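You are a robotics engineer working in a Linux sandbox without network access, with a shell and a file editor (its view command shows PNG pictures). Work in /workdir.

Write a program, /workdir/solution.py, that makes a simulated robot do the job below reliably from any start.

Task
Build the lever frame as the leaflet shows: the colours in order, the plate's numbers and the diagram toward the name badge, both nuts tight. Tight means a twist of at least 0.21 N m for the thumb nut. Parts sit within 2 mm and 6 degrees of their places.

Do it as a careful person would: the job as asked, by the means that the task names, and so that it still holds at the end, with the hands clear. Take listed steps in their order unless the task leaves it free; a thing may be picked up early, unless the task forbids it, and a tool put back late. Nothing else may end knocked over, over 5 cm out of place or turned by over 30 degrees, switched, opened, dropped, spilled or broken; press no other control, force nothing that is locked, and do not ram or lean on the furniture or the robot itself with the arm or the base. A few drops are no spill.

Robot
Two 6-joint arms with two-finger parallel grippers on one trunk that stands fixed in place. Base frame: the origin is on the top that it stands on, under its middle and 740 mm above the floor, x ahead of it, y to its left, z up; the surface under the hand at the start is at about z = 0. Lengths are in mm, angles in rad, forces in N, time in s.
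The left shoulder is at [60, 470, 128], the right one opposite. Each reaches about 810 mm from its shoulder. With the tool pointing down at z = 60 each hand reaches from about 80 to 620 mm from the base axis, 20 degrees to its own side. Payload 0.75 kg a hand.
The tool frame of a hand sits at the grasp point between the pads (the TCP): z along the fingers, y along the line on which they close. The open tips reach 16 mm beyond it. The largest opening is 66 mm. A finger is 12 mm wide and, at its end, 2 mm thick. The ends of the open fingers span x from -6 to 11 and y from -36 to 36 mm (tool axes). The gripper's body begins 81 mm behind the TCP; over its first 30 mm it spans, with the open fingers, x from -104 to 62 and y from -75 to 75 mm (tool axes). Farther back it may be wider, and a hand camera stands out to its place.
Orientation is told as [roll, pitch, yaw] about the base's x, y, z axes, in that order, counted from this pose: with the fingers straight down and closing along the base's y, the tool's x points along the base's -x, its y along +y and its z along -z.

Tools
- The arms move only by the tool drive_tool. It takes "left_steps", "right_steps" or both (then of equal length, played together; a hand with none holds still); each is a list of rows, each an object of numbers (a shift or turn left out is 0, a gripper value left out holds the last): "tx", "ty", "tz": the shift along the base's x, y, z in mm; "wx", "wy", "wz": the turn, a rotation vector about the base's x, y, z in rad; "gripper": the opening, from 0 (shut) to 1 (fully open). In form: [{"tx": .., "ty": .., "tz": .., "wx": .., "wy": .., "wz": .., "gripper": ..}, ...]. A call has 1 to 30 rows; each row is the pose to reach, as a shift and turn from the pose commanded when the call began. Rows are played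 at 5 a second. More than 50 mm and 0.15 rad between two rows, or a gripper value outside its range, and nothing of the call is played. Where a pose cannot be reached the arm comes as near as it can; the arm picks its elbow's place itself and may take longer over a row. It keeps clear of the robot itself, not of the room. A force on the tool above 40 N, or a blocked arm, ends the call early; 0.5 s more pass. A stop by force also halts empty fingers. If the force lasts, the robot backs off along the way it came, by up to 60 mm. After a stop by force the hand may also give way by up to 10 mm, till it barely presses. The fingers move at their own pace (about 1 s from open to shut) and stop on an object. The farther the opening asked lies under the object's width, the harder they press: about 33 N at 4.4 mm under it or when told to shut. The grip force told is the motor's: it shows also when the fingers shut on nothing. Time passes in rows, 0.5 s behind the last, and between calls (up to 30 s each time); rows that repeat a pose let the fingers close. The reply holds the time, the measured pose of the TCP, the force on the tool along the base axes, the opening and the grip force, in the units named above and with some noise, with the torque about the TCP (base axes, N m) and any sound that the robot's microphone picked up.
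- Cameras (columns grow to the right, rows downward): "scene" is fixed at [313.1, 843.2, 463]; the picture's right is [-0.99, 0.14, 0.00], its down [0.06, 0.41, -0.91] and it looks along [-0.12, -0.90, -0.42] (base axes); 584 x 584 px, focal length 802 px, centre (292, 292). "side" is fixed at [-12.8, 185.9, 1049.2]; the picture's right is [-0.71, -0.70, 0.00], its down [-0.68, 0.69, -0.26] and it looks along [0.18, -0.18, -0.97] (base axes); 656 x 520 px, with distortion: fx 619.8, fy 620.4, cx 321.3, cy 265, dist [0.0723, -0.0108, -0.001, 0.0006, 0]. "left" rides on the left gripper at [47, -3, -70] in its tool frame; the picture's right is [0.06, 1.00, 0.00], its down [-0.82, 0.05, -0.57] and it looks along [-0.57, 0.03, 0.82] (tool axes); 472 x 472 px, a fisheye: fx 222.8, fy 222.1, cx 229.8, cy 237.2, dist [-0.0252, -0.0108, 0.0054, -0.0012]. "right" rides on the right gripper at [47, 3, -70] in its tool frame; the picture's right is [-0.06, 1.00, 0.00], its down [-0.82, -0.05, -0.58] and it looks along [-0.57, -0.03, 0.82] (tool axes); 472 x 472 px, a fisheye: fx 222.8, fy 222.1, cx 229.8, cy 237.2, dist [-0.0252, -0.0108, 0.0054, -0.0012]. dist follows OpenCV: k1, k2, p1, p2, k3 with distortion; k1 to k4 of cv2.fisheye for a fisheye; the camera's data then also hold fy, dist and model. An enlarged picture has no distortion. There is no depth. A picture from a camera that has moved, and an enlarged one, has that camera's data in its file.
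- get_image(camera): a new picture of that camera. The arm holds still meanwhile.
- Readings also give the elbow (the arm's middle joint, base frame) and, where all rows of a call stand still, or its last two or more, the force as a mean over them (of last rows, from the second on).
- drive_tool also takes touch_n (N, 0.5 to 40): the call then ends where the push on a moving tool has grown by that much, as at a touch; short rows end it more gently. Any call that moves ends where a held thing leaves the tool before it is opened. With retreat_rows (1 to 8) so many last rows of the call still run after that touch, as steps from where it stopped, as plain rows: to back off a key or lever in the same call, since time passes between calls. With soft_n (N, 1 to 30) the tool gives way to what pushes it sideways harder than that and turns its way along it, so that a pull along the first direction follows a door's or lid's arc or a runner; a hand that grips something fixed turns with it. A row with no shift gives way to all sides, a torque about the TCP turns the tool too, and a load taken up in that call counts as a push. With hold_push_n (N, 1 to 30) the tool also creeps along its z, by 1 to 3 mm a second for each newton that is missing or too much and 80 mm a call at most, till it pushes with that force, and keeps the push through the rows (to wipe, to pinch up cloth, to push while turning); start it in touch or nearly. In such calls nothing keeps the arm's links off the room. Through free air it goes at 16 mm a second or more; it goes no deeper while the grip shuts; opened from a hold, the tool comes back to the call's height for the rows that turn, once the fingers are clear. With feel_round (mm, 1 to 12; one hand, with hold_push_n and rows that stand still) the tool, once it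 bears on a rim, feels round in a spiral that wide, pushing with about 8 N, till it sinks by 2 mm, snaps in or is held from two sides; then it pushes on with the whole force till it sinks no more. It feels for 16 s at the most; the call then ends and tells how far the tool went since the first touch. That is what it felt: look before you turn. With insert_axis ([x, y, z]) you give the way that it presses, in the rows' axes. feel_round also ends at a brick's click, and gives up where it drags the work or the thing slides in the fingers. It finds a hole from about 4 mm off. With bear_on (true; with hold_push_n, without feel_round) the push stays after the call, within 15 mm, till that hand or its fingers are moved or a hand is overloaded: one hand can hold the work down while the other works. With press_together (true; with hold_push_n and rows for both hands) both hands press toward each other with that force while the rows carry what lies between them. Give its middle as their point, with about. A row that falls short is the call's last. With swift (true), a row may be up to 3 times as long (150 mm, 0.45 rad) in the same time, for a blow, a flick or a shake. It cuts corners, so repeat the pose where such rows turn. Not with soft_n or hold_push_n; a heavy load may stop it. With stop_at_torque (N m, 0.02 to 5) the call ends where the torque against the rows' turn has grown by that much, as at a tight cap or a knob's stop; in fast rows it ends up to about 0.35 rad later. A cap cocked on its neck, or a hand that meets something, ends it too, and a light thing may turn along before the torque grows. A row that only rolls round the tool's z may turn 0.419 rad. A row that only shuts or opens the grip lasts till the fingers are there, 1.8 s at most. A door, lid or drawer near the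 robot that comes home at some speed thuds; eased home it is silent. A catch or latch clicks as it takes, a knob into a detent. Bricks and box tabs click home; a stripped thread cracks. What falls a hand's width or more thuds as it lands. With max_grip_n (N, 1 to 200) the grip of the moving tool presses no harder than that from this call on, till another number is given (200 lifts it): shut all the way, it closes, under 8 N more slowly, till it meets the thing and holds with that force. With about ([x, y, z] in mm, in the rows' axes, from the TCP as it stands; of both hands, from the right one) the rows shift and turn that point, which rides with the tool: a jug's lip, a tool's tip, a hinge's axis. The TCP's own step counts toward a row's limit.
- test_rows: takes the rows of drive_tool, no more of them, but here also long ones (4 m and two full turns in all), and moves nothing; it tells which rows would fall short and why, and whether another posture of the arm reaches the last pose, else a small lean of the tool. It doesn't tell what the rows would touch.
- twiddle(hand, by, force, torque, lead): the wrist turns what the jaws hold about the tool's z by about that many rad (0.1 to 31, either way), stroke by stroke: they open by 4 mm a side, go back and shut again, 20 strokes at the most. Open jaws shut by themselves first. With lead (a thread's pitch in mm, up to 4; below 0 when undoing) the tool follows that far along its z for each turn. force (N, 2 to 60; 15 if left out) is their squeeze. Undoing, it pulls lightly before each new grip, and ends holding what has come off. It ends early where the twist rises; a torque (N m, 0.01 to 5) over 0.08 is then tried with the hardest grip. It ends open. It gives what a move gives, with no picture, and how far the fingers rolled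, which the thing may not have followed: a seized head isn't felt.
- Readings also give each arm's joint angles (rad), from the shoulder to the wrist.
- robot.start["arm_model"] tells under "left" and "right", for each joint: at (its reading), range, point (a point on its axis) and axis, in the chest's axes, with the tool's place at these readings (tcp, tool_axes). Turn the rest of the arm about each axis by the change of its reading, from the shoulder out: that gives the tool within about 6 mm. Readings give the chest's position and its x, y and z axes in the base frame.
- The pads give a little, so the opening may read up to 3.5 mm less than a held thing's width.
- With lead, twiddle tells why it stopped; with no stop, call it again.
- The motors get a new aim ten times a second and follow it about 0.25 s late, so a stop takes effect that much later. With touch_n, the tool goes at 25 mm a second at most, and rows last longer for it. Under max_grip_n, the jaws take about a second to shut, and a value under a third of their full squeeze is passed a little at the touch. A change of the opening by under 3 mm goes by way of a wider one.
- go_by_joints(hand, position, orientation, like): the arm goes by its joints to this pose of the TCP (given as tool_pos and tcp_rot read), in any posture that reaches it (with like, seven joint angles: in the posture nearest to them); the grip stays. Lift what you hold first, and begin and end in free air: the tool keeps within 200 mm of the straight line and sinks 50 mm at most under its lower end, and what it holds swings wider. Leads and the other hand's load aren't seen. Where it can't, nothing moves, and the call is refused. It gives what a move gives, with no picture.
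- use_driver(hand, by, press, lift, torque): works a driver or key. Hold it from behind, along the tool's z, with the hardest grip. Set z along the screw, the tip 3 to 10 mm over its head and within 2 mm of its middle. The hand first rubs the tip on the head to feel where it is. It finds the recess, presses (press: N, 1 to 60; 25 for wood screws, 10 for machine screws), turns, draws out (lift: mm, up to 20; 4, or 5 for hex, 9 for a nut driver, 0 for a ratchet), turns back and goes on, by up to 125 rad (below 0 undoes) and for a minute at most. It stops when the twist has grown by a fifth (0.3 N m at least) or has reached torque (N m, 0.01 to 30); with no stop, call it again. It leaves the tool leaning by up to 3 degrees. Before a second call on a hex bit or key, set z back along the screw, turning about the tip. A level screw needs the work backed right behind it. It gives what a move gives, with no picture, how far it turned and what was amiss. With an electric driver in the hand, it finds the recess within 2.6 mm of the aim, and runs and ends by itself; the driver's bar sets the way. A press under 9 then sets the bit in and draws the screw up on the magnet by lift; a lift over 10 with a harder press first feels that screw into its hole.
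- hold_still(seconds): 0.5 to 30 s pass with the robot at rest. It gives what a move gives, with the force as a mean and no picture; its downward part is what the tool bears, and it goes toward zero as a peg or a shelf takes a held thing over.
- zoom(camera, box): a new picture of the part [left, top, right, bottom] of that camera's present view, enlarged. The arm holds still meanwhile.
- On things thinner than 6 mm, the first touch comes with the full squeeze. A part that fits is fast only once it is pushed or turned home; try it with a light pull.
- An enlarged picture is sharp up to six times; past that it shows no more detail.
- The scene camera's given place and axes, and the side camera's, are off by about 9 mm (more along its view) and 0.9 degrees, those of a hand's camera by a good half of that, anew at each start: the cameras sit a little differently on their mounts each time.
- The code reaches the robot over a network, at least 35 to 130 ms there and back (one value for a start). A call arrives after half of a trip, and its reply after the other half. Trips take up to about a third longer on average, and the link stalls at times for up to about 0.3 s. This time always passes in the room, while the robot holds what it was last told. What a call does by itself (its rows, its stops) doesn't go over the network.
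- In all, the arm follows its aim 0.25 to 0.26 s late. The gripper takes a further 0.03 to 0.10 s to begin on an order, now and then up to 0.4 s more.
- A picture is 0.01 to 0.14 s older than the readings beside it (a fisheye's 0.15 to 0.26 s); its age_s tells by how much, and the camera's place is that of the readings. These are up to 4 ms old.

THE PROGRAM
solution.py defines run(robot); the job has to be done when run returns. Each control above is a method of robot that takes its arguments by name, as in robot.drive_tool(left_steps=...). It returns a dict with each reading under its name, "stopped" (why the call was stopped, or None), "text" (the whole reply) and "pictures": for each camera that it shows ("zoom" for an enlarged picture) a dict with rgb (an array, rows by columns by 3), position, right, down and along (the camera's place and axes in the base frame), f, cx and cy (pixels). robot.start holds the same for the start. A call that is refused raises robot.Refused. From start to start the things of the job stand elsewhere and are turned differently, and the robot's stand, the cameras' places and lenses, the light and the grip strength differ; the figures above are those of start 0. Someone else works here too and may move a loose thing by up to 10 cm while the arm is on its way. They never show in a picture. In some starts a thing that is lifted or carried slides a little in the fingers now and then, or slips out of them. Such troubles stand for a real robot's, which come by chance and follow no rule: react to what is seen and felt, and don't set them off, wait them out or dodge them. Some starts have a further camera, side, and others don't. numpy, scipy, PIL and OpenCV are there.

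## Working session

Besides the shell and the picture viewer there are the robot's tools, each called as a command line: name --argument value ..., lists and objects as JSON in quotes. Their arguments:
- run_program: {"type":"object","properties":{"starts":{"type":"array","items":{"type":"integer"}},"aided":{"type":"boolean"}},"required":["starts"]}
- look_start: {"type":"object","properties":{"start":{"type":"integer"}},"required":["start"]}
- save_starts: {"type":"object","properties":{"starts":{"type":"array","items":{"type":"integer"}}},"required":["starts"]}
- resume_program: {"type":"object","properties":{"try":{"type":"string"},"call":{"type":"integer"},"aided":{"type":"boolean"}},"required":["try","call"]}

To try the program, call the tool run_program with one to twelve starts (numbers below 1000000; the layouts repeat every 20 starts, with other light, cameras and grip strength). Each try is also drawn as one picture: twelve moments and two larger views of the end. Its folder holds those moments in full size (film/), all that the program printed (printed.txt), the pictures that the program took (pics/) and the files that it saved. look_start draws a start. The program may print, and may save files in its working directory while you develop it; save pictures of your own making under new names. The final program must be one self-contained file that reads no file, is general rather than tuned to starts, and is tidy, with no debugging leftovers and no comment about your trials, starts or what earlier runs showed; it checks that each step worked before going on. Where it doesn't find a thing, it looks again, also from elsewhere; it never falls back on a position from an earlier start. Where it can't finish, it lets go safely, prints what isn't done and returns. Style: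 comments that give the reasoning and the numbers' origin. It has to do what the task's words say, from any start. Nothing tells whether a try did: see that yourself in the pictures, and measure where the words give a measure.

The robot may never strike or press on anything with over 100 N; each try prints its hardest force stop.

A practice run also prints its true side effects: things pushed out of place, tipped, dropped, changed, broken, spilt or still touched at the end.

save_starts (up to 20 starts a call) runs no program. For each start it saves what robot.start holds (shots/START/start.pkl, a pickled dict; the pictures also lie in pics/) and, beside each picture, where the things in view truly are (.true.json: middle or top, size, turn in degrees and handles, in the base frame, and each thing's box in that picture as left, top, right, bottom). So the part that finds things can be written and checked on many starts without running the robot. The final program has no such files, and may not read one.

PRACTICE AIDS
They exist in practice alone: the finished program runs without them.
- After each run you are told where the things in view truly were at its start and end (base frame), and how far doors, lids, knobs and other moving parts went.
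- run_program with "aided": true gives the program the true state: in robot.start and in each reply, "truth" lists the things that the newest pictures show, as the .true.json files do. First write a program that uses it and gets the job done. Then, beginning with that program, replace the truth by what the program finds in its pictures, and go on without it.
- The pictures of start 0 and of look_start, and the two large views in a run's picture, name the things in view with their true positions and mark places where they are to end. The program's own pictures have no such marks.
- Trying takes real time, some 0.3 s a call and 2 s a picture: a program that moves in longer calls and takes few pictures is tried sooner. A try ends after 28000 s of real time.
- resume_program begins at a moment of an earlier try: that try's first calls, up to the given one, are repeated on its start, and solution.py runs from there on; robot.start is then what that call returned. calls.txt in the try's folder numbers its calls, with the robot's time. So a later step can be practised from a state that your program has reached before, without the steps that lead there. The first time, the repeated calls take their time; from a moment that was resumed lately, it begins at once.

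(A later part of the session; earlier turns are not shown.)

```bash
cd /workdir && wc -l src/*.py && cat src/p1_geom.py
```

```text
     2 src/dev_a.py
     2 src/dev_b.py
    43 src/dev_c.py
    29 src/dev_close.py
    37 src/dev_lever.py
    14 src/dev_settle.py
    11 src/dev_small.py
    18 src/dev_survey.py
   110 src/hooks.py
   357 src/p1_geom.py
   224 src/p2_vision.py
   288 src/p3_arm.py
   127 src/p4_bench.py
   321 src/p5_watch.py
   223 src/p6_handle.py
   248 src/p7_steps.py
  2054 total
import functools
import itertools

import cv2
import numpy as np
from scipy.linalg import eigvalsh
from scipy.optimize import least_squares
from scipy.sparse.csgraph import dijkstra

# ----------------------------------------------------------------------------------------------
# Poses (4 x 4 matrices, mm)
# ----------------------------------------------------------------------------------------------


def unit(v):
    return v / np.linalg.norm(v, axis=-1, keepdims=True)


def pose(shift=(0, 0, 0), turn=(0, 0, 0)):
    """A turn (rotation vector) followed by a shift."""
    m = np.eye(4)
    m[:3, :3] = cv2.Rodrigues(np.array(turn, float))[0]
    m[:3, 3] = shift
    return m


def standing(x, y, z, yaw=0.0):
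    return pose((x, y, z), (0, 0, yaw))


def inverse(m):
    out = np.eye(4)
    out[:3, :3] = m[:3, :3].T
    out[:3, 3] = -m[:3, :3].T @ m[:3, 3]
    return out


def apply(m, points):
    return np.asarray(points, float) @ m[:3, :3].T + m[:3, 3]


def turn_of(m):
    r = m[:3, :3]
    axis = np.array([r[2, 1] - r[1, 2], r[0, 2] - r[2, 0], r[1, 0] - r[0, 1]]) / 2
    sine, cosine = np.linalg.norm(axis), (np.trace(r) - 1) / 2
    if cosine < -0.99:
        return cv2.Rodrigues(np.ascontiguousarray(r))[0].ravel()
    return axis * np.arctan2(sine, cosine) / sine if sine > 1e-12 else axis


def difference(a, b):
    """The shift and the turn, in outer axes, that lead from pose b to pose a."""
    return np.r_[a[:3, 3] - b[:3, 3], turn_of(a @ inverse(b))]


def moved(m, step):
    """The inverse of difference: pose m shifted, and turned about its own origin."""
    out = pose(turn=step[3:]) @ m
    out[:3, 3] = m[:3, 3] + step[:3]
    return out


def raised(m, height):
    return pose((0, 0, height)) @ m


def yaw_of(m):
    return np.arctan2(m[1, 0], m[0, 0])


def tilt_of(m):
    return np.arccos(np.clip(m[2, 2], -1, 1))


def wrap(angle, period=2 * np.pi):
    return (angle + period / 2) % period - period / 2


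def from_axes(x, y, z, origin):
    u, _, v = np.linalg.svd(np.array([x, y, z], float).T)
    m = pose(origin)
    m[:3, :3] = u @ v
    return m


# ----------------------------------------------------------------------------------------------
# Shapes: the edges that a camera sees of a thing, and the solids that hide what lies behind it
# ----------------------------------------------------------------------------------------------

class Shape:
    def __init__(self, spacing):
        self.spacing = spacing                 # mm between two samples on an edge
        self.points = np.zeros((0, 3))
        self.tangents = np.zeros((0, 3))
        self.tubes = []                        # round bodies, whose outline depends on the view
        self.solids = np.zeros((0, 6, 4))      # six planes each; inside, n . p + d < 0
        self.hull = np.zeros((0, 3))           # points on the solids' edges, to measure clearance

    def add(self, points, tangents):
        self.points = np.vstack([self.points, points])
        self.tangents = np.vstack([self.tangents, tangents])

    def edge(self, a, b, sparse=1):
        a, b = np.array(a, float), np.array(b, float)
        length = np.linalg.norm(b - a)
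        n = max(1, round(length / self.spacing / sparse))
        end = min(0.2, 1.0 / length)           # corners are blurred, so samples keep off them
        t = end + (1 - 2 * end) * (np.arange(n) + 0.5) / n
        self.add(a + t[:, None] * (b - a), np.tile((b - a) / length, (n, 1)))

    def rectangle(self, x, y, z, sparse=1):
        for i in (0, 1):
            self.edge((x[0], y[i], z), (x[1], y[i], z), sparse)
            self.edge((x[i], y[0], z), (x[i], y[1], z), sparse)

    def posts(self, x, y, z):
        for a in x:
            for b in y:
                self.edge((a, b, z[0]), (a, b, z[1]))

    def solid(self, x, y, z, x_top=None, y_top=None):
        """A box, or a tapering one if its far end spans x_top and y_top."""
        planes = [(0, 0, -1, z[0]), (0, 0, 1, -z[1])]
        for axis, low, high in ((0, x, x_top or x), (1, y, y_top or y)):
            for i, sign in ((0, -1), (1, 1)):
                slope = (high[i] - low[i]) / (z[1] - z[0])
                plane = np.array([0, 0, -slope, slope * z[0] - low[i]])
                plane[axis] = 1
                planes.append(sign * plane / np.hypot(1, slope))
        self.solids = np.concatenate([self.solids, [planes]])
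        ends = ((x, y, z[0]), (x_top or x, y_top or y, z[1]))
        ends = np.array([[(u[i], v[j], w) for i, j in ((0, 0), (0, 1), (1, 1), (1, 0))] for u, v, w in ends])
        for a, b in zip(np.vstack([*ends, ends[0]]), np.vstack([*np.roll(ends, 1, 1), ends[1]])):
            self.hull = np.vstack([self.hull, np.linspace(a, b, 2 + int(np.linalg.norm(b - a) / 15))])
        self.hull = np.unique(self.hull.round(3), axis=0)

    def box(self, x, y, z, foot=True, sparse=1):
        self.rectangle(x, y, z[1], sparse)
        self.posts(x, y, z)
        if foot:
            self.rectangle(x, y, z[0], sparse)
        self.solid(x, y, z)

    def ring(self, x, y, z, radius):
        n = max(12, round(2 * np.pi * radius / self.spacing))
        a = np.arange(n) * 2 * np.pi / n
        out = np.c_[np.cos(a), np.sin(a), 0 * a]
        self.add([x, y, z] + radius * out, np.c_[-out[:, 1], out[:, 0], 0 * a])

    def round_solid(self, x, y, z, radius):
        """Squares with their corners on the circle stand in for a cylinder."""
        for a in np.arange(4) * np.pi / 8:
            square = Shape(1)
            side = (-0.707 * radius, 0.707 * radius)
            square.solid(side, side, z)
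            self.solids = np.concatenate([self.solids, square.solids_at(standing(x, y, 0, a))])
            self.hull = np.vstack([self.hull, apply(standing(x, y, 0, a), square.hull)])

    def tube(self, x, y, z, radius):
        self.tubes.append((x, y, z, radius))

    def solids_at(self, place):
        return self.solids @ inverse(place)

    def samples(self, eye):
        """Points on the edges and the edges' directions, for an eye at this place."""
        points, tangents = [self.points], [self.tangents]
        for x, y, z, radius in self.tubes:
            away = max(np.hypot(eye[0] - x, eye[1] - y), 1e-6)
            if away < 1.3 * radius:
                away = np.nan                  # seen end-on, a tube has no sides
            n = max(2, round((z[1] - z[0]) / self.spacing))
            heights = z[0] + (z[1] - z[0]) * (np.arange(n) + 0.5) / n
            for sign in (-1, 1):
                a = np.arctan2(eye[1] - y, eye[0] - x) + sign * np.arccos(radius / away)
                spot = np.tile([x + radius * np.cos(a), y + radius * np.sin(a)], (n, 1))
                points.append(np.c_[spot, heights])
                tangents.append(np.tile([0.0, 0.0, 1.0], (n, 1)))
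        return np.vstack(points), np.vstack(tangents)


def hidden(eye, points, solids):
    """Which points lie behind a solid. Solids shrink by 0.15 mm so as not to hide their own edges."""
    if not len(solids):
        return np.zeros(len(points), bool)
    start = (solids[..., :3] @ eye + solids[..., 3] + 0.15)[..., None]
    rate = solids[..., :3] @ (points - eye).T
    t = -start / np.where(np.abs(rate) < 1e-9, 1e-9, rate)
    enters = np.where(rate < 0, t, 0).max(1)
    leaves = np.where(rate >= 0, t, 1).min(1)
    return (enters < leaves).any(0)


def clearance(shape, place, other, other_place):
    """The gap between two shapes; below zero they cut into each other."""
    between = inverse(other_place) @ place
    gaps = []
    for points, body in ((apply(between, shape.hull), other), (apply(inverse(between), other.hull), shape)):
        # Only the points nearest to the box round the body can matter.
        out = np.maximum(body.hull.min(0) - points, points - body.hull.max(0)).max(1)
        near = points[out < 30]
        if not len(near):
            gaps.append(out.min())
        else:
            beyond = body.solids[..., :3] @ near.T + body.solids[..., 3:]
            gaps.append((np.linalg.norm(beyond.clip(0), axis=1) + beyond.max(1).clip(max=0)).min())
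    return min(gaps)


def span(half, middle=0.0):
    return (middle - half, middle + half)


# The kit, measured in enlarged pictures. Every part has its origin under its middle, x along the
# row of levers (from number 1 to number 6), y away from the name badge and z up.
SLAB_TOP, GRID_TOP, GROOVE_TOP, STUD_TOP = 18.0, 30.0, 32.0, 72.0
ROW_Y, GROOVE_Y, STUD_X = -18.0, 44.0, 122.0
SOCKET_X = [30.0 * (i - 2.5) for i in range(6)]
BLOCK_TOP, STEM_TOP, LEVER_TOP = 34.8, 93.0, 121.0
PILLAR_TOP, PLATE_TOP, NUT_TOP, DIAGRAM_TOP = 34.5, 5.0, 14.0, 108.0
BOARD_TOP, PLATE_REST = 6.0, 18.0


def base_shape():
    s = Shape(5)
    # The slab's edges are rounded, which takes 0.5 mm off its outline.
    s.box(span(144.4), span(59.5), (0, SLAB_TOP - 0.4), foot=False, sparse=2)
    s.rectangle(span(144.9), span(60), 0.3, sparse=2)
    x, y, inner, z = span(94), span(28, ROW_Y), span(22.3, ROW_Y), (SLAB_TOP - 1, GRID_TOP)
    s.rectangle(x, y, GRID_TOP)
    s.rectangle(x, y, SLAB_TOP, sparse=2)
    s.solid(x, (y[0], inner[0]), z)
    s.solid(x, (inner[1], y[1]), z)
    bars = [x[0]]
    for middle in SOCKET_X:
        s.rectangle(span(9.33, middle), inner, GRID_TOP)
        bars += span(9.33, middle)
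    for bar in zip(bars[::2], bars[1::2] + [x[1]]):
        s.solid(bar, y, z)
    x, y, z = span(87.9), span(12, GROOVE_Y), (SLAB_TOP - 1, GROOVE_TOP)
    inner_x, inner_y = span(80.4), span(6.4, GROOVE_Y)
    s.rectangle(x, y, GROOVE_TOP, sparse=1.5)
    s.rectangle(inner_x, inner_y, GROOVE_TOP)
    s.solid(x, (y[0], inner_y[0]), z)
    s.solid(x, (inner_y[1], y[1]), z)
    s.solid((x[0], inner_x[0]), y, z)
    s.solid((inner_x[1], x[1]), y, z)
    for x in (-STUD_X, STUD_X):
        s.tube(x, ROW_Y, (SLAB_TOP + 6, STUD_TOP - 2), 3.95)
        s.ring(x, ROW_Y, STUD_TOP - 0.1, 2.96)
        s.round_solid(x, ROW_Y, (SLAB_TOP, STUD_TOP - 1.5), 3.95)
    return s


def lever_shape():
    s = Shape(2)
    s.box(span(8.9), span(21.8), (0.5, BLOCK_TOP))
    low, high, z = (-8.0, 4.0), (-6.5, 2.5), (BLOCK_TOP, STEM_TOP)
    for x in span(2.95):
        for i in (0, 1):
            s.edge((x, low[i], z[0]), (x, high[i], z[1]), sparse=2)
    s.solid(span(2.95), low, z, y_top=high)
    s.tube(0, -2, (STEM_TOP + 6, LEVER_TOP - 6), 3.1)
    s.solid(span(2.3), (-4.3, 8), (STEM_TOP, LEVER_TOP))               # the handle and its catch
    return s


def pillar_shape():
    s = Shape(1.5)
    s.ring(0, 0, PILLAR_TOP - 0.3, 8.9)
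    s.ring(0, 0, PILLAR_TOP - 0.3, 4.65)
    s.ring(0, 0, 0.3, 8.95)
    s.tube(0, 0, (2, PILLAR_TOP - 2), 8.95)
    s.round_solid(0, 0, (0.3, PILLAR_TOP - 0.3), 8.9)
    return s


def plate_shape():
    s = Shape(4)
    s.box(span(135.85), span(24.8), (0, PLATE_TOP), sparse=2)
    for x in SOCKET_X:
        s.rectangle(span(5.15, x), span(11.95), PLATE_TOP)
    for x in (-STUD_X, STUD_X):
        s.ring(x, 0, PLATE_TOP, 4.75)
    s.rectangle(span(95), (-24, -14), PLATE_TOP + 0.5, sparse=2)        # the strip of numbers
    return s


def nut_shape():
    """Twelve flats, 29 mm across, two of them facing along y; under them is a narrow collar."""
    s = Shape(2)
    for a in (np.arange(12) + 0.5) * np.pi / 6:
        for z in (4.5, NUT_TOP - 0.3):
            s.edge(*[(15 * np.cos(b), 15 * np.sin(b), z) for b in (a, a + np.pi / 6)])
    s.ring(0, 0, NUT_TOP - 0.3, 4.35)
    s.round_solid(0, 0, (4.5, NUT_TOP - 0.3), 14.5)
    s.solid(span(5), span(5), (0, 4.5))
    return s


def diagram_shape():
    """A thin panel on a thicker foot, with a light card on its face."""
    s = Shape(5)
    s.box(span(79.2), span(2.45), (16, DIAGRAM_TOP), foot=False)
    s.box(span(79.9), span(5.9), (0, 16), sparse=2)
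    for x in span(75):
        s.edge((x, -2.5, 18.6), (x, -2.5, 104))
    for z in (18.6, 104):
        s.edge((-75, -2.5, z), (75, -2.5, z))
    return s


def leaflet_shape():
    """In the robot's axes: it leans back behind the work, and is only ever in the way."""
    s = Shape(5)
    s.solid((390, 600), (-180, 280), (0, 266), x_top=(582, 600))
    return s


def column_shape():
    """The robot's own trunk, which it keeps its hands off, but not what they hold."""
    s = Shape(5)
    s.solid(span(50), span(50), (0, 400))
    return s


def fingers_shape(gap):
    """In tool axes. The tips are 10 mm wide, lie 3.7 mm toward the camera and meet first."""
    s = Shape(1.2)
    for sign in (-1, 1):
        def y(out):
            return sign * (gap / 2 + out)
        s.edge((8.8, y(0), 16), (-1.4, y(0), 16))
        s.edge((8.8, y(1.2), 16), (15.5, y(11.5), -14), sparse=1.3)
        s.edge((-1.4, y(0), 16), (-15.7, y(3.9), -24), sparse=1.8)
        # The solids are a little larger than the fingers, whose blurred rim misleads as well.
        s.solid((-22, 21), sorted((y(4), y(22))), (-34, 17), (-2, 9.4), sorted((y(-0.6), y(1.8))))
        s.solid((-32, 27), sorted((y(4), y(34))), (-90, -30))
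    s.solid((-42, 28), span(80), (-120, -80))
    return s


@functools.cache
def hand_shape(gap):
    """The whole hand, as the fixed cameras show it: fingers, rail, fisheye and a second camera."""
    s = fingers_shape(gap)
    s.solid((30, 66), span(14), (-92, -62))
    s.solid((-108, -30), span(27), (-140, -93))
    s.solid(span(35), span(35), (-200, -120))
    return s


BASE, LEVER, PILLAR = base_shape(), lever_shape(), pillar_shape()
PLATE, NUT, DIAGRAM = plate_shape(), nut_shape(), diagram_shape()
LEAFLET, COLUMN = leaflet_shape(), column_shape()
NOTHING = np.zeros((0, 6, 4))
```

```bash
cd /workdir && cat src/p2_vision.py
```

```text
# ----------------------------------------------------------------------------------------------
# Seeing: a shape is laid over a picture and moved till its edges lie on the picture's edges
# ----------------------------------------------------------------------------------------------

DIRECTIONS = 8          # edges are sorted by their direction, in steps of 22.5 degrees
FAINTEST_EDGE = 5.0     # grey levels per pixel; the cameras' grain stays under it once smoothed


def lens_pixels(lens, points):
    """Column and row of points given in camera axes."""
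    centre = np.array([lens["cx"], lens["cy"]])
    if lens.get("model") != "fisheye":
        return points[..., :2] / np.maximum(points[..., 2:], 1e-3) * lens["f"] + centre
    out = np.linalg.norm(points[..., :2], axis=-1, keepdims=True)
    angle = np.arctan2(out, points[..., 2:])
    bent = angle * (1 + sum(k * angle ** (2 * i + 2) for i, k in enumerate(lens["dist"])))
    return points[..., :2] * bent / np.maximum(out, 1e-9) * [lens["f"], lens["fy"]] + centre


class View:
    """One picture, the camera's pose, and the solids (the fingers) that are in its way."""

    def __init__(self, picture, camera, blockers=NOTHING):
        self.lens, self.camera, self.blockers = picture, camera, blockers
        self.image = cv2.GaussianBlur(picture["rgb"].astype(np.float32), (0, 0), 0.7)
        self.size = np.array(self.image.shape[1::-1])
        self.distances = None

    def pixels(self, points):
        return lens_pixels(self.lens, apply(inverse(self.camera), points))

    def shows(self, points, pixels):
        inside = ((pixels > 4) & (pixels < self.size - 5)).all(-1)
        if self.lens.get("model") == "fisheye":
            inside &= np.linalg.norm(pixels - self.size / 2, axis=-1) < self.size[0] / 2 - 10
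        return inside & ((points - self.camera[:3, 3]) @ self.camera[:3, 2] > 5)

    def colours(self, pixels):
        where = pixels.astype(np.float32).reshape(-1, *pixels.shape[-2:])
        found = cv2.remap(self.image, where, None, cv2.INTER_CUBIC, borderMode=cv2.BORDER_REPLICATE)
        return found.reshape(*pixels.shape[:-1], 3)

    def edge_distance(self, pixels, normals):
        """How far each pixel lies from the nearest edge that runs the same way."""
        if self.distances is None:
            gx = cv2.Sobel(self.image, cv2.CV_32F, 1, 0)
            gy = cv2.Sobel(self.image, cv2.CV_32F, 0, 1)
            channel = (gx ** 2 + gy ** 2).argmax(2)[..., None]
            gx, gy = (np.take_along_axis(g, channel, 2)[..., 0] for g in (gx, gy))
            edges = cv2.Canny(gx.astype(np.int16), gy.astype(np.int16), 5 * FAINTEST_EDGE,
                              8 * FAINTEST_EDGE, L2gradient=True) > 0
            angle, step = np.arctan2(gy, gx), np.pi / DIRECTIONS
            self.distances = np.array([cv2.distanceTransform(
                np.uint8(~(edges & (np.abs(wrap(angle - i * step, np.pi)) < 0.9 * step))),
                cv2.DIST_L2, 3) for i in range(DIRECTIONS)])
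        sort = np.round(np.arctan2(normals[:, 1], normals[:, 0]) / np.pi * DIRECTIONS).astype(int)
        at = np.clip(pixels + 0.5, 0, self.size - 1).astype(int)
        return self.distances[sort % DIRECTIONS, at[..., 1], at[..., 0]]

    def edge_offsets(self, pixels, normals, reach):
        """For each pixel, the signed way along its normal to the likeliest edge (NaN: none)."""
        way = np.arange(-reach - 1, reach + 1.01, 0.5)
        line = pixels[:, None] + way[:, None] * normals[:, None]
        side = 1.5 * normals[:, None, ::-1] * [1, -1]
        profile = (self.colours(line - side) + self.colours(line) + self.colours(line + side)) / 3
        slope = np.linalg.norm(profile[:, 2:] - profile[:, :-2], axis=2)
        before, here, after, way = slope[:, :-2], slope[:, 1:-1], slope[:, 2:], way[2:-2]
        peak = (here >= before) & (here > after) & (here > FAINTEST_EDGE)
        worth = np.where(peak, np.sqrt(here) * np.exp(-(way / reach) ** 2), 0)
        best = np.arange(len(pixels)), worth.argmax(1)
        bend = np.minimum(before[best] - 2 * here[best] + after[best], -1e-6)
        offsets = way[best[1]] + 0.25 * (before[best] - after[best]) / bend
        return np.where(worth[best] > 0, offsets, np.nan)


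class Outline:
    """The visible edge samples of a shape in one view, and how they move with the shape."""

    def __init__(self, view, shape, place, blockers, pivot=(0, 0, 0), chosen=None):
        points, tangents = shape.samples(apply(inverse(place), view.camera[:3, 3]))
        if chosen is None:
            chosen = np.flatnonzero(np.isfinite(points[:, 0]))
            world = apply(place, points[chosen])
            shown = view.shows(world, view.pixels(world))
            solids = np.concatenate([shape.solids_at(place), blockers, view.blockers])
            chosen = chosen[shown][~hidden(view.camera[:3, 3], world[shown], solids)]
        self.chosen = chosen = chosen[np.isfinite(points[chosen, 0])]
        points, tangents = points[chosen], tangents[chosen]
        nudged = points + 0.1 * np.vstack([np.zeros(3), np.eye(3)])[:, None]
        pixels = view.pixels(apply(place, nudged))
        self.pixels = pixels[0]
        shift = np.moveaxis(pixels[1:] - pixels[0], 0, 2) / 0.1        # pixels per mm, n x 2 x 3
        self.motion = np.concatenate([shift, np.cross((points - pivot)[:, None], shift)], 2)
        along = np.einsum("nij,nj->ni", shift, tangents)
        length = np.maximum(np.linalg.norm(along, axis=1), 1e-9)
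        self.normals = along[:, ::-1] * [1, -1] / length[:, None]
        # An edge seen end-on piles its samples on a few pixels; they count for that much less.
        self.weights = np.minimum(length / np.linalg.norm(shift, axis=(1, 2)) * 1.41, 1) ** 2

    def misfit(self, view, steps, cap, most=120):
        """Mean distance from the picture's edges (0 to 1) after each of these steps."""
        some = slice(None, None, len(self.pixels) // most + 1)
        pixels = self.pixels[some] + np.einsum("nij,kj->kni", self.motion[some], steps, optimize=True)
        far = np.minimum(view.edge_distance(pixels, self.normals[some]), cap) / cap
        return far @ self.weights[some] / self.weights[some].sum()


class Fit:
    def __init__(self, place, shown=0.0, count=0.0, weakest=0.0, information=None):
        self.pose = place
        self.shown = shown              # how many samples of the outline are in sight
        self.count = count              # how many of them lie on edges of the picture
        self.support = count / max(shown, 1)
        self.weakest = weakest          # that share, among the edges that run the worst way
        self.information = information  # inverse covariance of shift and turn, in the part's axes


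def stepped(place, step, pivot):
    """place, shifted along its own axes and turned about its own point pivot."""
    return place @ pose(np.add(pivot, step[:3]), step[3:]) @ pose(np.negative(pivot))


def refine(views, shape, guess, spread, blockers, pivot, step, reaches):
    """Gauss-Newton on the edges' offsets, looking less and less far for each sample's edge."""
    chosen = [None] * len(views)
    for k, reach in enumerate(reaches):
        place = stepped(guess, step, pivot)
        outlines = [Outline(view, shape, place, blockers, pivot, None if k % 3 == 0 else seen)
                    for view, seen in zip(views, chosen)]
        chosen = [outline.chosen for outline in outlines]
        used = [(v, o) for v, o in zip(views, outlines) if len(o.pixels)]
        if sum(o.weights.sum() for o in outlines) < 8:
            return Fit(guess), step
        offsets = np.concatenate([v.edge_offsets(o.pixels, o.normals, reach) for v, o in used])
        rates = np.vstack([np.einsum("ni,nij->nj", o.normals, o.motion) for _, o in used])
        shares = np.concatenate([o.weights for _, o in used])
        found = np.isfinite(offsets)
        offsets = np.where(found, offsets, 0)
        # Neighbouring samples err alike, so all of them together count as 40, each good to 0.4 px.
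        trust = min(1, 40 / shares.sum()) / max(0.4, reach / 5) ** 2
        change = np.zeros(6)
        for _ in range(4):
            left = offsets - rates @ change
            weights = trust * shares * found / (1 + (left / (0.25 * reach)) ** 2)
            information = rates.T * weights @ rates
            change = np.linalg.solve(information + np.diag(spread ** -2),
                                     rates.T @ (weights * offsets) - step / spread ** 2)
        step = step + change
    hits = shares * found * np.exp(-((offsets - rates @ change) / 1.2) ** 2)
    normals = np.vstack([o.normals for _, o in used])
    weakest = eigvalsh(normals.T * hits @ normals, normals.T * shares @ normals + 1e-6 * np.eye(2))[0]
    return Fit(stepped(guess, step, pivot), shares.sum(), hits.sum(), weakest, information), step


def fit(views, shape, guess, spread, blockers=NOTHING, pivot=(0, 0, 0), starts=4):
    """The shape's pose near guess. spread: how far off guess may be (mm and rad, its own axes)."""
    spread = np.array(spread, float)
    outlines = [(v, Outline(v, shape, guess, blockers, pivot)) for v in views]
    outlines = [(v, o) for v, o in outlines if o.weights.sum() >= 4]
    if not outlines:
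        return Fit(guess)
    motion = np.concatenate([o.motion for _, o in outlines])
    apart = np.einsum("nij,nik->jk", motion, motion) / len(motion)    # mean square pixels a step

    def misfit(steps, cap):
        unlikely = 0.004 * ((steps / spread) ** 2).sum(1)
        return np.mean([o.misfit(v, steps, cap) for v, o in outlines], 0) + unlikely

    # Parallel edges make for many false fits: try poses at random, and follow the best few.
    chance = np.random.default_rng(0)
    steps = np.vstack([np.zeros(6), chance.normal(size=(1500, 6)) * spread * 1.2])
    cap = np.clip(np.sqrt(np.diag(apart) @ spread ** 2) / 2, 3, 8)
    for scale in (0.35, 0.15):
        best = steps[np.argsort(misfit(steps, cap))[:30]]
        steps = np.vstack([best, np.repeat(best, 25, 0) + chance.normal(size=(750, 6)) * spread * scale])
        cap = max(3, cap * 0.7)
    steps, fits = steps[np.argsort(misfit(steps, cap))[:300]], []
    while len(steps) and len(fits) < starts:
        found, step = refine(views, shape, guess, spread, blockers, pivot, steps[0],
                             (5, 4, 3, 2.5, 2, 2))
        fits.append((found.support - 0.002 * ((step / spread) ** 2).sum(), found))
        for tried in (steps[0], step):
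            steps = steps[np.einsum("kj,jl,kl->k", steps - tried, apart, steps - tried) > 2.0 ** 2]
    return max(fits, key=lambda pair: pair[0])[1]


def apart(a, b, shape, by=4):
    """Whether a shape at these two poses is more than one sighting of the same thing."""
    if shape in (PILLAR, NUT):                  # their yaw makes no difference
        a, b = (apply(m, [(0, 0, 0), (0, 0, shape.hull[:, 2].max())]) for m in (a, b))
        return np.abs(a.mean(0) - b.mean(0)).max() > by or abs(unit(a[1] - a[0]) @ unit(b[1] - b[0])) < 0.95
    step = difference(a, b)
    return np.linalg.norm(step[:3]) > by or np.linalg.norm(step[3:]) > by / 27


def search(view, shape, rests, middle, half, yaws, blockers=NOTHING, most=8, possible=None):
    """Likely poses of the shape anywhere in a square of the table, best first.

    rests: its poses on the spot (how it lies, how high) before it is turned by one of yaws."""
    tile = 50.0                                 # over this width a shape's look hardly changes
    scale = np.linalg.norm(view.camera[:3, 3] - [*middle, 0]) / view.lens["f"]      # mm a pixel
    ticks = np.arange(-tile / 2, tile / 2, max(2.0 * scale, 1.2))
    grid = np.array([(x, y, 0) for x in ticks for y in ticks])
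    count = int(np.ceil(2 * half / tile))
    found = []
    for index in np.ndindex(count, count):
        spot = middle + (np.array(index) - (count - 1) / 2) * tile
        for yaw in yaws:
            for rest in rests:
                if shape is PILLAR and tilt_of(rest) < 0.1 and yaw != yaws[0]:
                    continue
                place = standing(*spot, 0, yaw) @ rest
                outline = Outline(view, shape, place, blockers)
                if outline.weights.sum() < 0.15 * len(shape.points):
                    continue
                misfit = outline.misfit(view, np.c_[grid @ place[:3, :3], 0 * grid], 4, most=90)
                found.append((misfit.min(), pose(grid[misfit.argmin()]) @ place))
    poses = []
    for _, place in sorted(found, key=lambda pair: pair[0]):
        if len(poses) < most and all(apart(place, other, shape, 8) for other in poses):
            if possible is None or possible(place):
                poses.append(place)
    return poses
```

```bash
cd /workdir && cat src/p3_arm.py
```

```text
# ----------------------------------------------------------------------------------------------
# An arm: its readings are some degrees off and its joints stick, and this layer hides both
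# ----------------------------------------------------------------------------------------------

JOINTS = [0, 1, 3, 4, 5, 6]     # the readings list seven joints, but the third never moves
WIDEST = 66.0                   # the gripper's largest opening
TIPS = 16.0                     # how far the fingertips reach beyond the TCP
WRIST = 171.0                   # how far the wrist lies behind the TCP
LONGEST_REACH = 596.0           # from shoulder to wrist; at 606 the elbow is straight
SHORT_REACH = 240.0             # folded up further, the hand may meet its own upper arm
POINTING_DOWN = np.diag([-1.0, 1.0, -1.0, 1.0])
# A joint stays this far (rad) behind its aim, whichever way it goes: measured by going to and fro.
# The shoulder's lag, and its droop under the arm's weight, grow with the reach; these are for 400 mm.
FRICTION_LAG = np.array([2.5, 11.5, 5.5, 1.5, 2.0, 1.0]) / 1000
DROOP = np.array([0, -35, 0, 0, 0, 0]) / 1000
# Roughly the mm that the fingertips go for one rad of each joint.
LEVERAGE = np.array([500, 500, 350, 190, 190, 50])


class Trouble(Exception):
    """A step did not work; the message says what was seen or felt."""


class Lost(Trouble):
    """A thing was not found, though the hands looked all over the table."""


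def hand_at(x, y, z, yaw=0.0):
    """Fingers down; at yaw 0 they close along y and the camera is on the robot's side."""
    return standing(x, y, z, yaw) @ POINTING_DOWN


def roll_of(tool):
    """How far the hand is turned about the vertical, whatever its lean."""
    m = tool @ POINTING_DOWN
    return np.arctan2(m[1, 0] - m[0, 1], m[0, 0] + m[1, 1])


def line(a, b, pace, turn=0.11):
    """Hand poses from a (left out) to b, pace mm and turn rad apart at the most.

    The wrist's roll has an end, so the hand never turns through the yaw of 180 degrees."""
    rolls = roll_of(a), roll_of(b)
    a, b = (moved(m, (0, 0, 0, 0, 0, -roll)) for m, roll in zip((a, b), rolls))
    step, roll = difference(b, a), rolls[1] - rolls[0]
    angle = np.hypot(roll, np.linalg.norm(step[3:]))
    count = int(np.ceil(max(np.linalg.norm(step[:3]) / pace, angle / turn, 1)))
    return [moved(moved(a, step * t), (0, 0, 0, 0, 0, rolls[0] + roll * t))
            for t in np.arange(1, count + 1) / count]


def camera_of(picture):
    return from_axes(picture["right"], picture["down"], picture["along"], picture["position"])


class Arm:
    """All poses that go in and out are true ones, as far as offsets and mount are known."""

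    def __init__(self, robot, side):
        self.robot, self.side = robot, side
        model, chest = robot.start["arm_model"][side], np.array(robot.start["chest position"])
        self.home = np.array(model["at"])[JOINTS]
        self.points = np.array(model["point"])[JOINTS] + chest
        self.axes = unit(np.array(model["axis"])[JOINTS])
        self.limits = np.array(model["range"])[JOINTS]
        self.home_tool = from_axes(*model["tool_axes"], model["tcp"] + chest)
        self.offsets = np.zeros(6)      # true joint angles less read ones
        self.joints = self.home         # as read
        self.note(robot.hold_still(seconds=0.5))
        # The pose last commanded: the hand starts out told to point straight down, and sags from it.
        self.aim = hand_at(*self.read[:3, 3])
        if np.linalg.norm(difference(self.aim, self.read)) > 0.05:
            self.aim = self.read
        self.heading = np.zeros(6)      # the way each joint went last
        self.sag, self.drag = np.zeros(6), np.zeros(6)      # what is learned beyond droop and lag
        self.sag = self.solve(self.aim, self.joints) - self.joints - self.lead(self.joints)
        self.usual_sag = self.sag
        self.goal = self.joints         # where the last move was to end
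        self.lens = robot.get_image(camera=side)["pictures"][side]
        self.told_mount = inverse(self.read) @ camera_of(self.lens)
        self.mount = self.told_mount    # the camera's true pose in tool axes

    def forward(self, joints):
        """The tool's pose at these joint angles, and how it changes with each of them."""
        m, axes, points = np.eye(4), [], []
        for axis, point, angle in zip(self.axes, self.points, joints - self.home):
            axes.append(m[:3, :3] @ axis)
            points.append(apply(m, point))
            m = m @ pose(point, axis * angle) @ pose(-point)
        m = m @ self.home_tool
        return m, np.vstack([np.cross(axes, m[:3, 3] - points).T, np.transpose(axes)])

    def solve(self, target, joints):
        for _ in range(40):
            m, rates = self.forward(joints)
            step = np.linalg.lstsq(rates, difference(target, m), rcond=None)[0]
            size = np.abs(step).max()
            joints = joints + step * min(1, 0.3 / max(size, 1e-9))
            if size < 1e-4:
                return joints
        raise Trouble(f"the {self.side} arm cannot reach {np.round(target[:3, 3])}")

    def reaches(self, target):
        """Whether the hand gets there from its usual posture with every joint short of its end."""
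        joints = self.home
        try:
            for step in line(self.home_tool, target, 400, 0.8):
                joints = self.solve(step, joints)
        except Trouble:
            return False
        joints = joints - self.offsets
        inside = (joints > self.limits[:, 0] + 0.1) & (joints < self.limits[:, 1] - 0.1)
        wrist = apply(target, (0, 0, -WRIST))
        reach = np.linalg.norm(wrist - self.points[1])
        if not inside.all() or reach > LONGEST_REACH:
            return False
        if reach > SHORT_REACH:
            return True
        aim = self.forward(joints + self.lead(joints))[0]
        rows = [self.row(raised(aim, z)) for z in (100, -10)]          # 10 mm lower, to be sure
        return "short" not in self.robot.test_rows(**{self.side + "_steps": rows})["text"]

    def row(self, aim):
        return dict(zip(("tx", "ty", "tz", "wx", "wy", "wz"), difference(aim, self.aim).tolist()))

    def note(self, reply):
        roll, pitch, yaw = reply[self.side + "_tcp_rot"]
        self.read = (standing(*reply[self.side + "_tool_pos"], yaw) @ pose(turn=(0, pitch, 0))
                     @ pose(turn=(roll, 0, 0)) @ POINTING_DOWN)
        # The pose is told more finely than the joint angles, which only pick the posture.
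        self.joints = self.solve(self.read, np.array(reply[self.side + "_joint angles"])[JOINTS])
        self.gap = reply[self.side + "_finger_gap"]
        self.torque = reply[self.side + "_ft_torque"][2]       # about the vertical

    @property
    def pose(self):
        return self.forward(self.joints + self.offsets)[0]

    def lead(self, joints):
        """How far each joint's aim must lie from these angles for it to come to rest on them."""
        reach = np.linalg.norm((apply(self.forward(joints)[0], (0, 0, -110)) - self.points[1])[:2]) / 400
        lag = FRICTION_LAG * [1, reach, 1, 1, 1, 1] + self.drag
        return self.sag + DROOP * reach + lag * self.heading

    def play(self, aims, grip=None, squeeze=200):
        """Sets the fingers' opening, then sends the aims; a step too long for one row takes several."""
        path = [self.aim]
        for aim in aims:
            path += line(path[-1], aim, 48, 0.14)
        path = path[grip is None:]              # a first row that stands still waits for the fingers
        while path:
            some, path, options = path[:30], path[30:], {}
            rows = [self.row(aim) for aim in some]
            if grip is not None:
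                rows[0]["gripper"], options["max_grip_n"] = min(grip / WIDEST, 1.0), squeeze
            reply = self.robot.drive_tool(**{self.side + "_steps": rows}, **options)
            self.note(reply)
            self.aim, grip = some[-1], None
            behind = difference(self.aim, self.read)
            if reply["stopped"] or np.linalg.norm(behind[:3]) > 45 or np.linalg.norm(behind[3:]) > 0.25:
                self.lose_aim()
                raise Trouble(f"the {self.side} arm: {reply['stopped'] or 'it fell short'}")

    def lose_aim(self):
        """After the robot has moved by itself its aim is not known; it lies near the reading."""
        self.aim, self.goal = self.read, self.joints
        self.heading = np.zeros(6)
        self.sag = self.usual_sag = self.sag - self.lead(self.joints)

    def move(self, *targets, pace=35, grip=None, touching=False, rest=1):
        """Straight lines through the targets, at pace mm a row.

        Each joint's aim leads by its friction lag. What lag is left at the end is learned, unless
        the hand is touching something: then it is the push (about 1 N a mm)."""
        joints, aims = (self.goal if touching else self.joints), []
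        here = self.forward(joints + self.offsets)[0]
        for target in targets:
            steps = line(here, target, pace)
            for step in steps:
                before = joints
                joints = self.solve(step, joints + self.offsets) - self.offsets
                going = np.abs(joints - before) * LEVERAGE * len(steps) > 0.25
                self.heading = np.where(going, np.sign(joints - before), self.heading)
                aims.append(self.forward(joints + self.lead(joints))[0])
            if pace > 15 and target is not targets[-1]:
                aims.append(aims[-1])           # at speed the arm would cut the corner
            here = target
        self.goal = joints
        self.play(aims + aims[-1:] * rest, grip)
        if touching:
            return
        missed = self.goal - self.joints        # part of it is chance, so only part is made up for
        if pace > 10:
            self.sag, self.drag = self.sag + 0.5 * missed, 0.5 * self.drag
        else:
            self.sag = self.sag + 0.4 * missed
            self.drag = np.clip(self.drag + 0.4 * missed * self.heading, -FRICTION_LAG, FRICTION_LAG)
        # No joint sags by 1 degree more than usual: that much is an error in the aim as noted here.
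        excess = self.sag - np.clip(self.sag, self.usual_sag - 0.017, self.usual_sag + 0.017)
        if excess.any():
            self.sag = self.sag - excess
            self.aim = self.forward(self.solve(self.aim, self.joints) - excess)[0]

    def settle(self, target, within=0.7, point=(0, 0, TIPS), height=1.5, turn=0.015, tries=8):
        """Corrects till this point of the tool is where target puts it: sideways, and in height."""
        for _ in range(tries):
            tool, rates = self.forward(self.joints + self.offsets)
            off = apply(target, point) - apply(tool, point)
            if np.abs(difference(target, tool)[3:]).max() > turn:
                self.move(target, pace=10)
            elif np.linalg.norm(off[:2]) > within or abs(off[2]) > height:
                # The wrist joints only move in jumps, so the big joints take up the rest; and the
                # shoulder, which jumps too, is left alone if the others keep the height well enough.
                rates = rates[:3, :3] + np.cross(rates[3:, :3].T, tool[:3, :3] @ point).T
                change = np.zeros(6)
                change[[0, 2]] = np.linalg.lstsq(rates[:2, [0, 2]], off[:2], rcond=None)[0]
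                if abs(off[2] - rates[2] @ change[:3]) > 0.8 * height:
                    change[:3] = np.linalg.solve(rates, off)
                self.move(self.forward(self.joints + self.offsets + change)[0], pace=10)
            else:
                return

    def twist(self, target, grip=None, squeeze=200):
        """Turns the hand on the spot, with no lead for friction: gripping again and again shakes
        the joints loose, and they would creep by all of the lead."""
        self.heading, aims = np.zeros(6), []
        for step in line(self.forward(self.goal + self.offsets)[0], target, 5, 0.135):
            self.goal = self.solve(step, self.goal + self.offsets) - self.offsets
            aims.append(self.forward(self.goal + self.lead(self.goal))[0])
        self.play(aims, grip, squeeze)

    def grip(self, opening):
        """Opens or shuts the fingers where they are."""
        self.play([self.aim], opening)

    def look(self, points=None):
        """A view from the hand's camera: the whole picture, or enlarged to hold these points."""
        if points is None:
            picture = self.robot.get_image(camera=self.side)["pictures"][self.side]
        else:
            pixels = lens_pixels(self.lens, apply(inverse(self.pose @ self.mount), points))
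            size = self.lens["rgb"].shape[0]
            low = np.clip(pixels.min(0) - 4, 0, size - 40)
            high = np.clip(pixels.max(0) + 4, low + 40, size)
            box = [int(edge) for edge in (*low, *high)]
            picture = self.robot.zoom(camera=self.side, box=box)["pictures"]["zoom"]
        # The arm creeps a little after a move; the camera's data say where it has got to.
        self.read = camera_of(picture) @ inverse(self.told_mount)
        self.joints = self.solve(self.read, self.joints)
        tool = self.pose
        return View(picture, tool @ self.mount, fingers_shape(self.gap).solids_at(tool))


def corners(place, x, y, z):
    return apply(place, [(a, b, c) for a in x for b in y for c in z])


def calibrate(arms, fingers, sightings):
    """Finds each arm's joint offsets and camera mount, and the base's pose, from what they saw.

    fingers: for each arm, its fingers' fit in camera axes. sightings: (arm, its joints, the base's
    fit in camera axes). Returns the base's pose and each sighting's misfit, in sigmas."""
    # What to expect of the offsets (rad) and of the mount (mm, rad), from the robot's description.
    spread = np.tile([0.03, 0.01, 0.01, 0.05, 0.05, 0.05, 5, 5, 7, 0.007, 0.007, 0.007], len(arms))
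    arm, joints, seen = sightings[0]
    first = arm.forward(joints + arm.offsets)[0] @ arm.mount @ seen.pose

    def take(x):
        for arm, own in zip(arms, (x[3:] * spread).reshape(-1, 12)):
            arm.offsets, arm.mount = own[:6], moved(arm.told_mount, own[6:])
        return standing(first[0, 3] + x[0], first[1, 3] + x[1], 0, yaw_of(first) + x[2] / 100)

    def misfit(seen, expected):
        # Beyond the picture's own error, the arm bends and the model errs by 0.3 mm and 0.1 degree.
        doubt = np.linalg.inv(seen.information + 1e-3 * np.eye(6)) + np.diag([0.3] * 3 + [0.0017] * 3) ** 2
        error = difference(inverse(seen.pose) @ expected, np.eye(4))
        return np.linalg.solve(np.linalg.cholesky(doubt), error)

    def misfits(x):
        base = take(x)
        of_base = [misfit(seen, inverse(arm.forward(joints + arm.offsets)[0] @ arm.mount) @ base)
                   for arm, joints, seen in sightings]
        of_fingers = [misfit(seen, inverse(arm.mount)) for arm, seen in zip(arms, fingers)]
        return np.concatenate(of_base + of_fingers + [x[3:]])

    best = least_squares(misfits, np.zeros(3 + len(spread)), x_scale="jac", ftol=1e-4)
    return take(best.x), np.linalg.norm(best.fun[:6 * len(sightings)].reshape(-1, 6), axis=1)
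```

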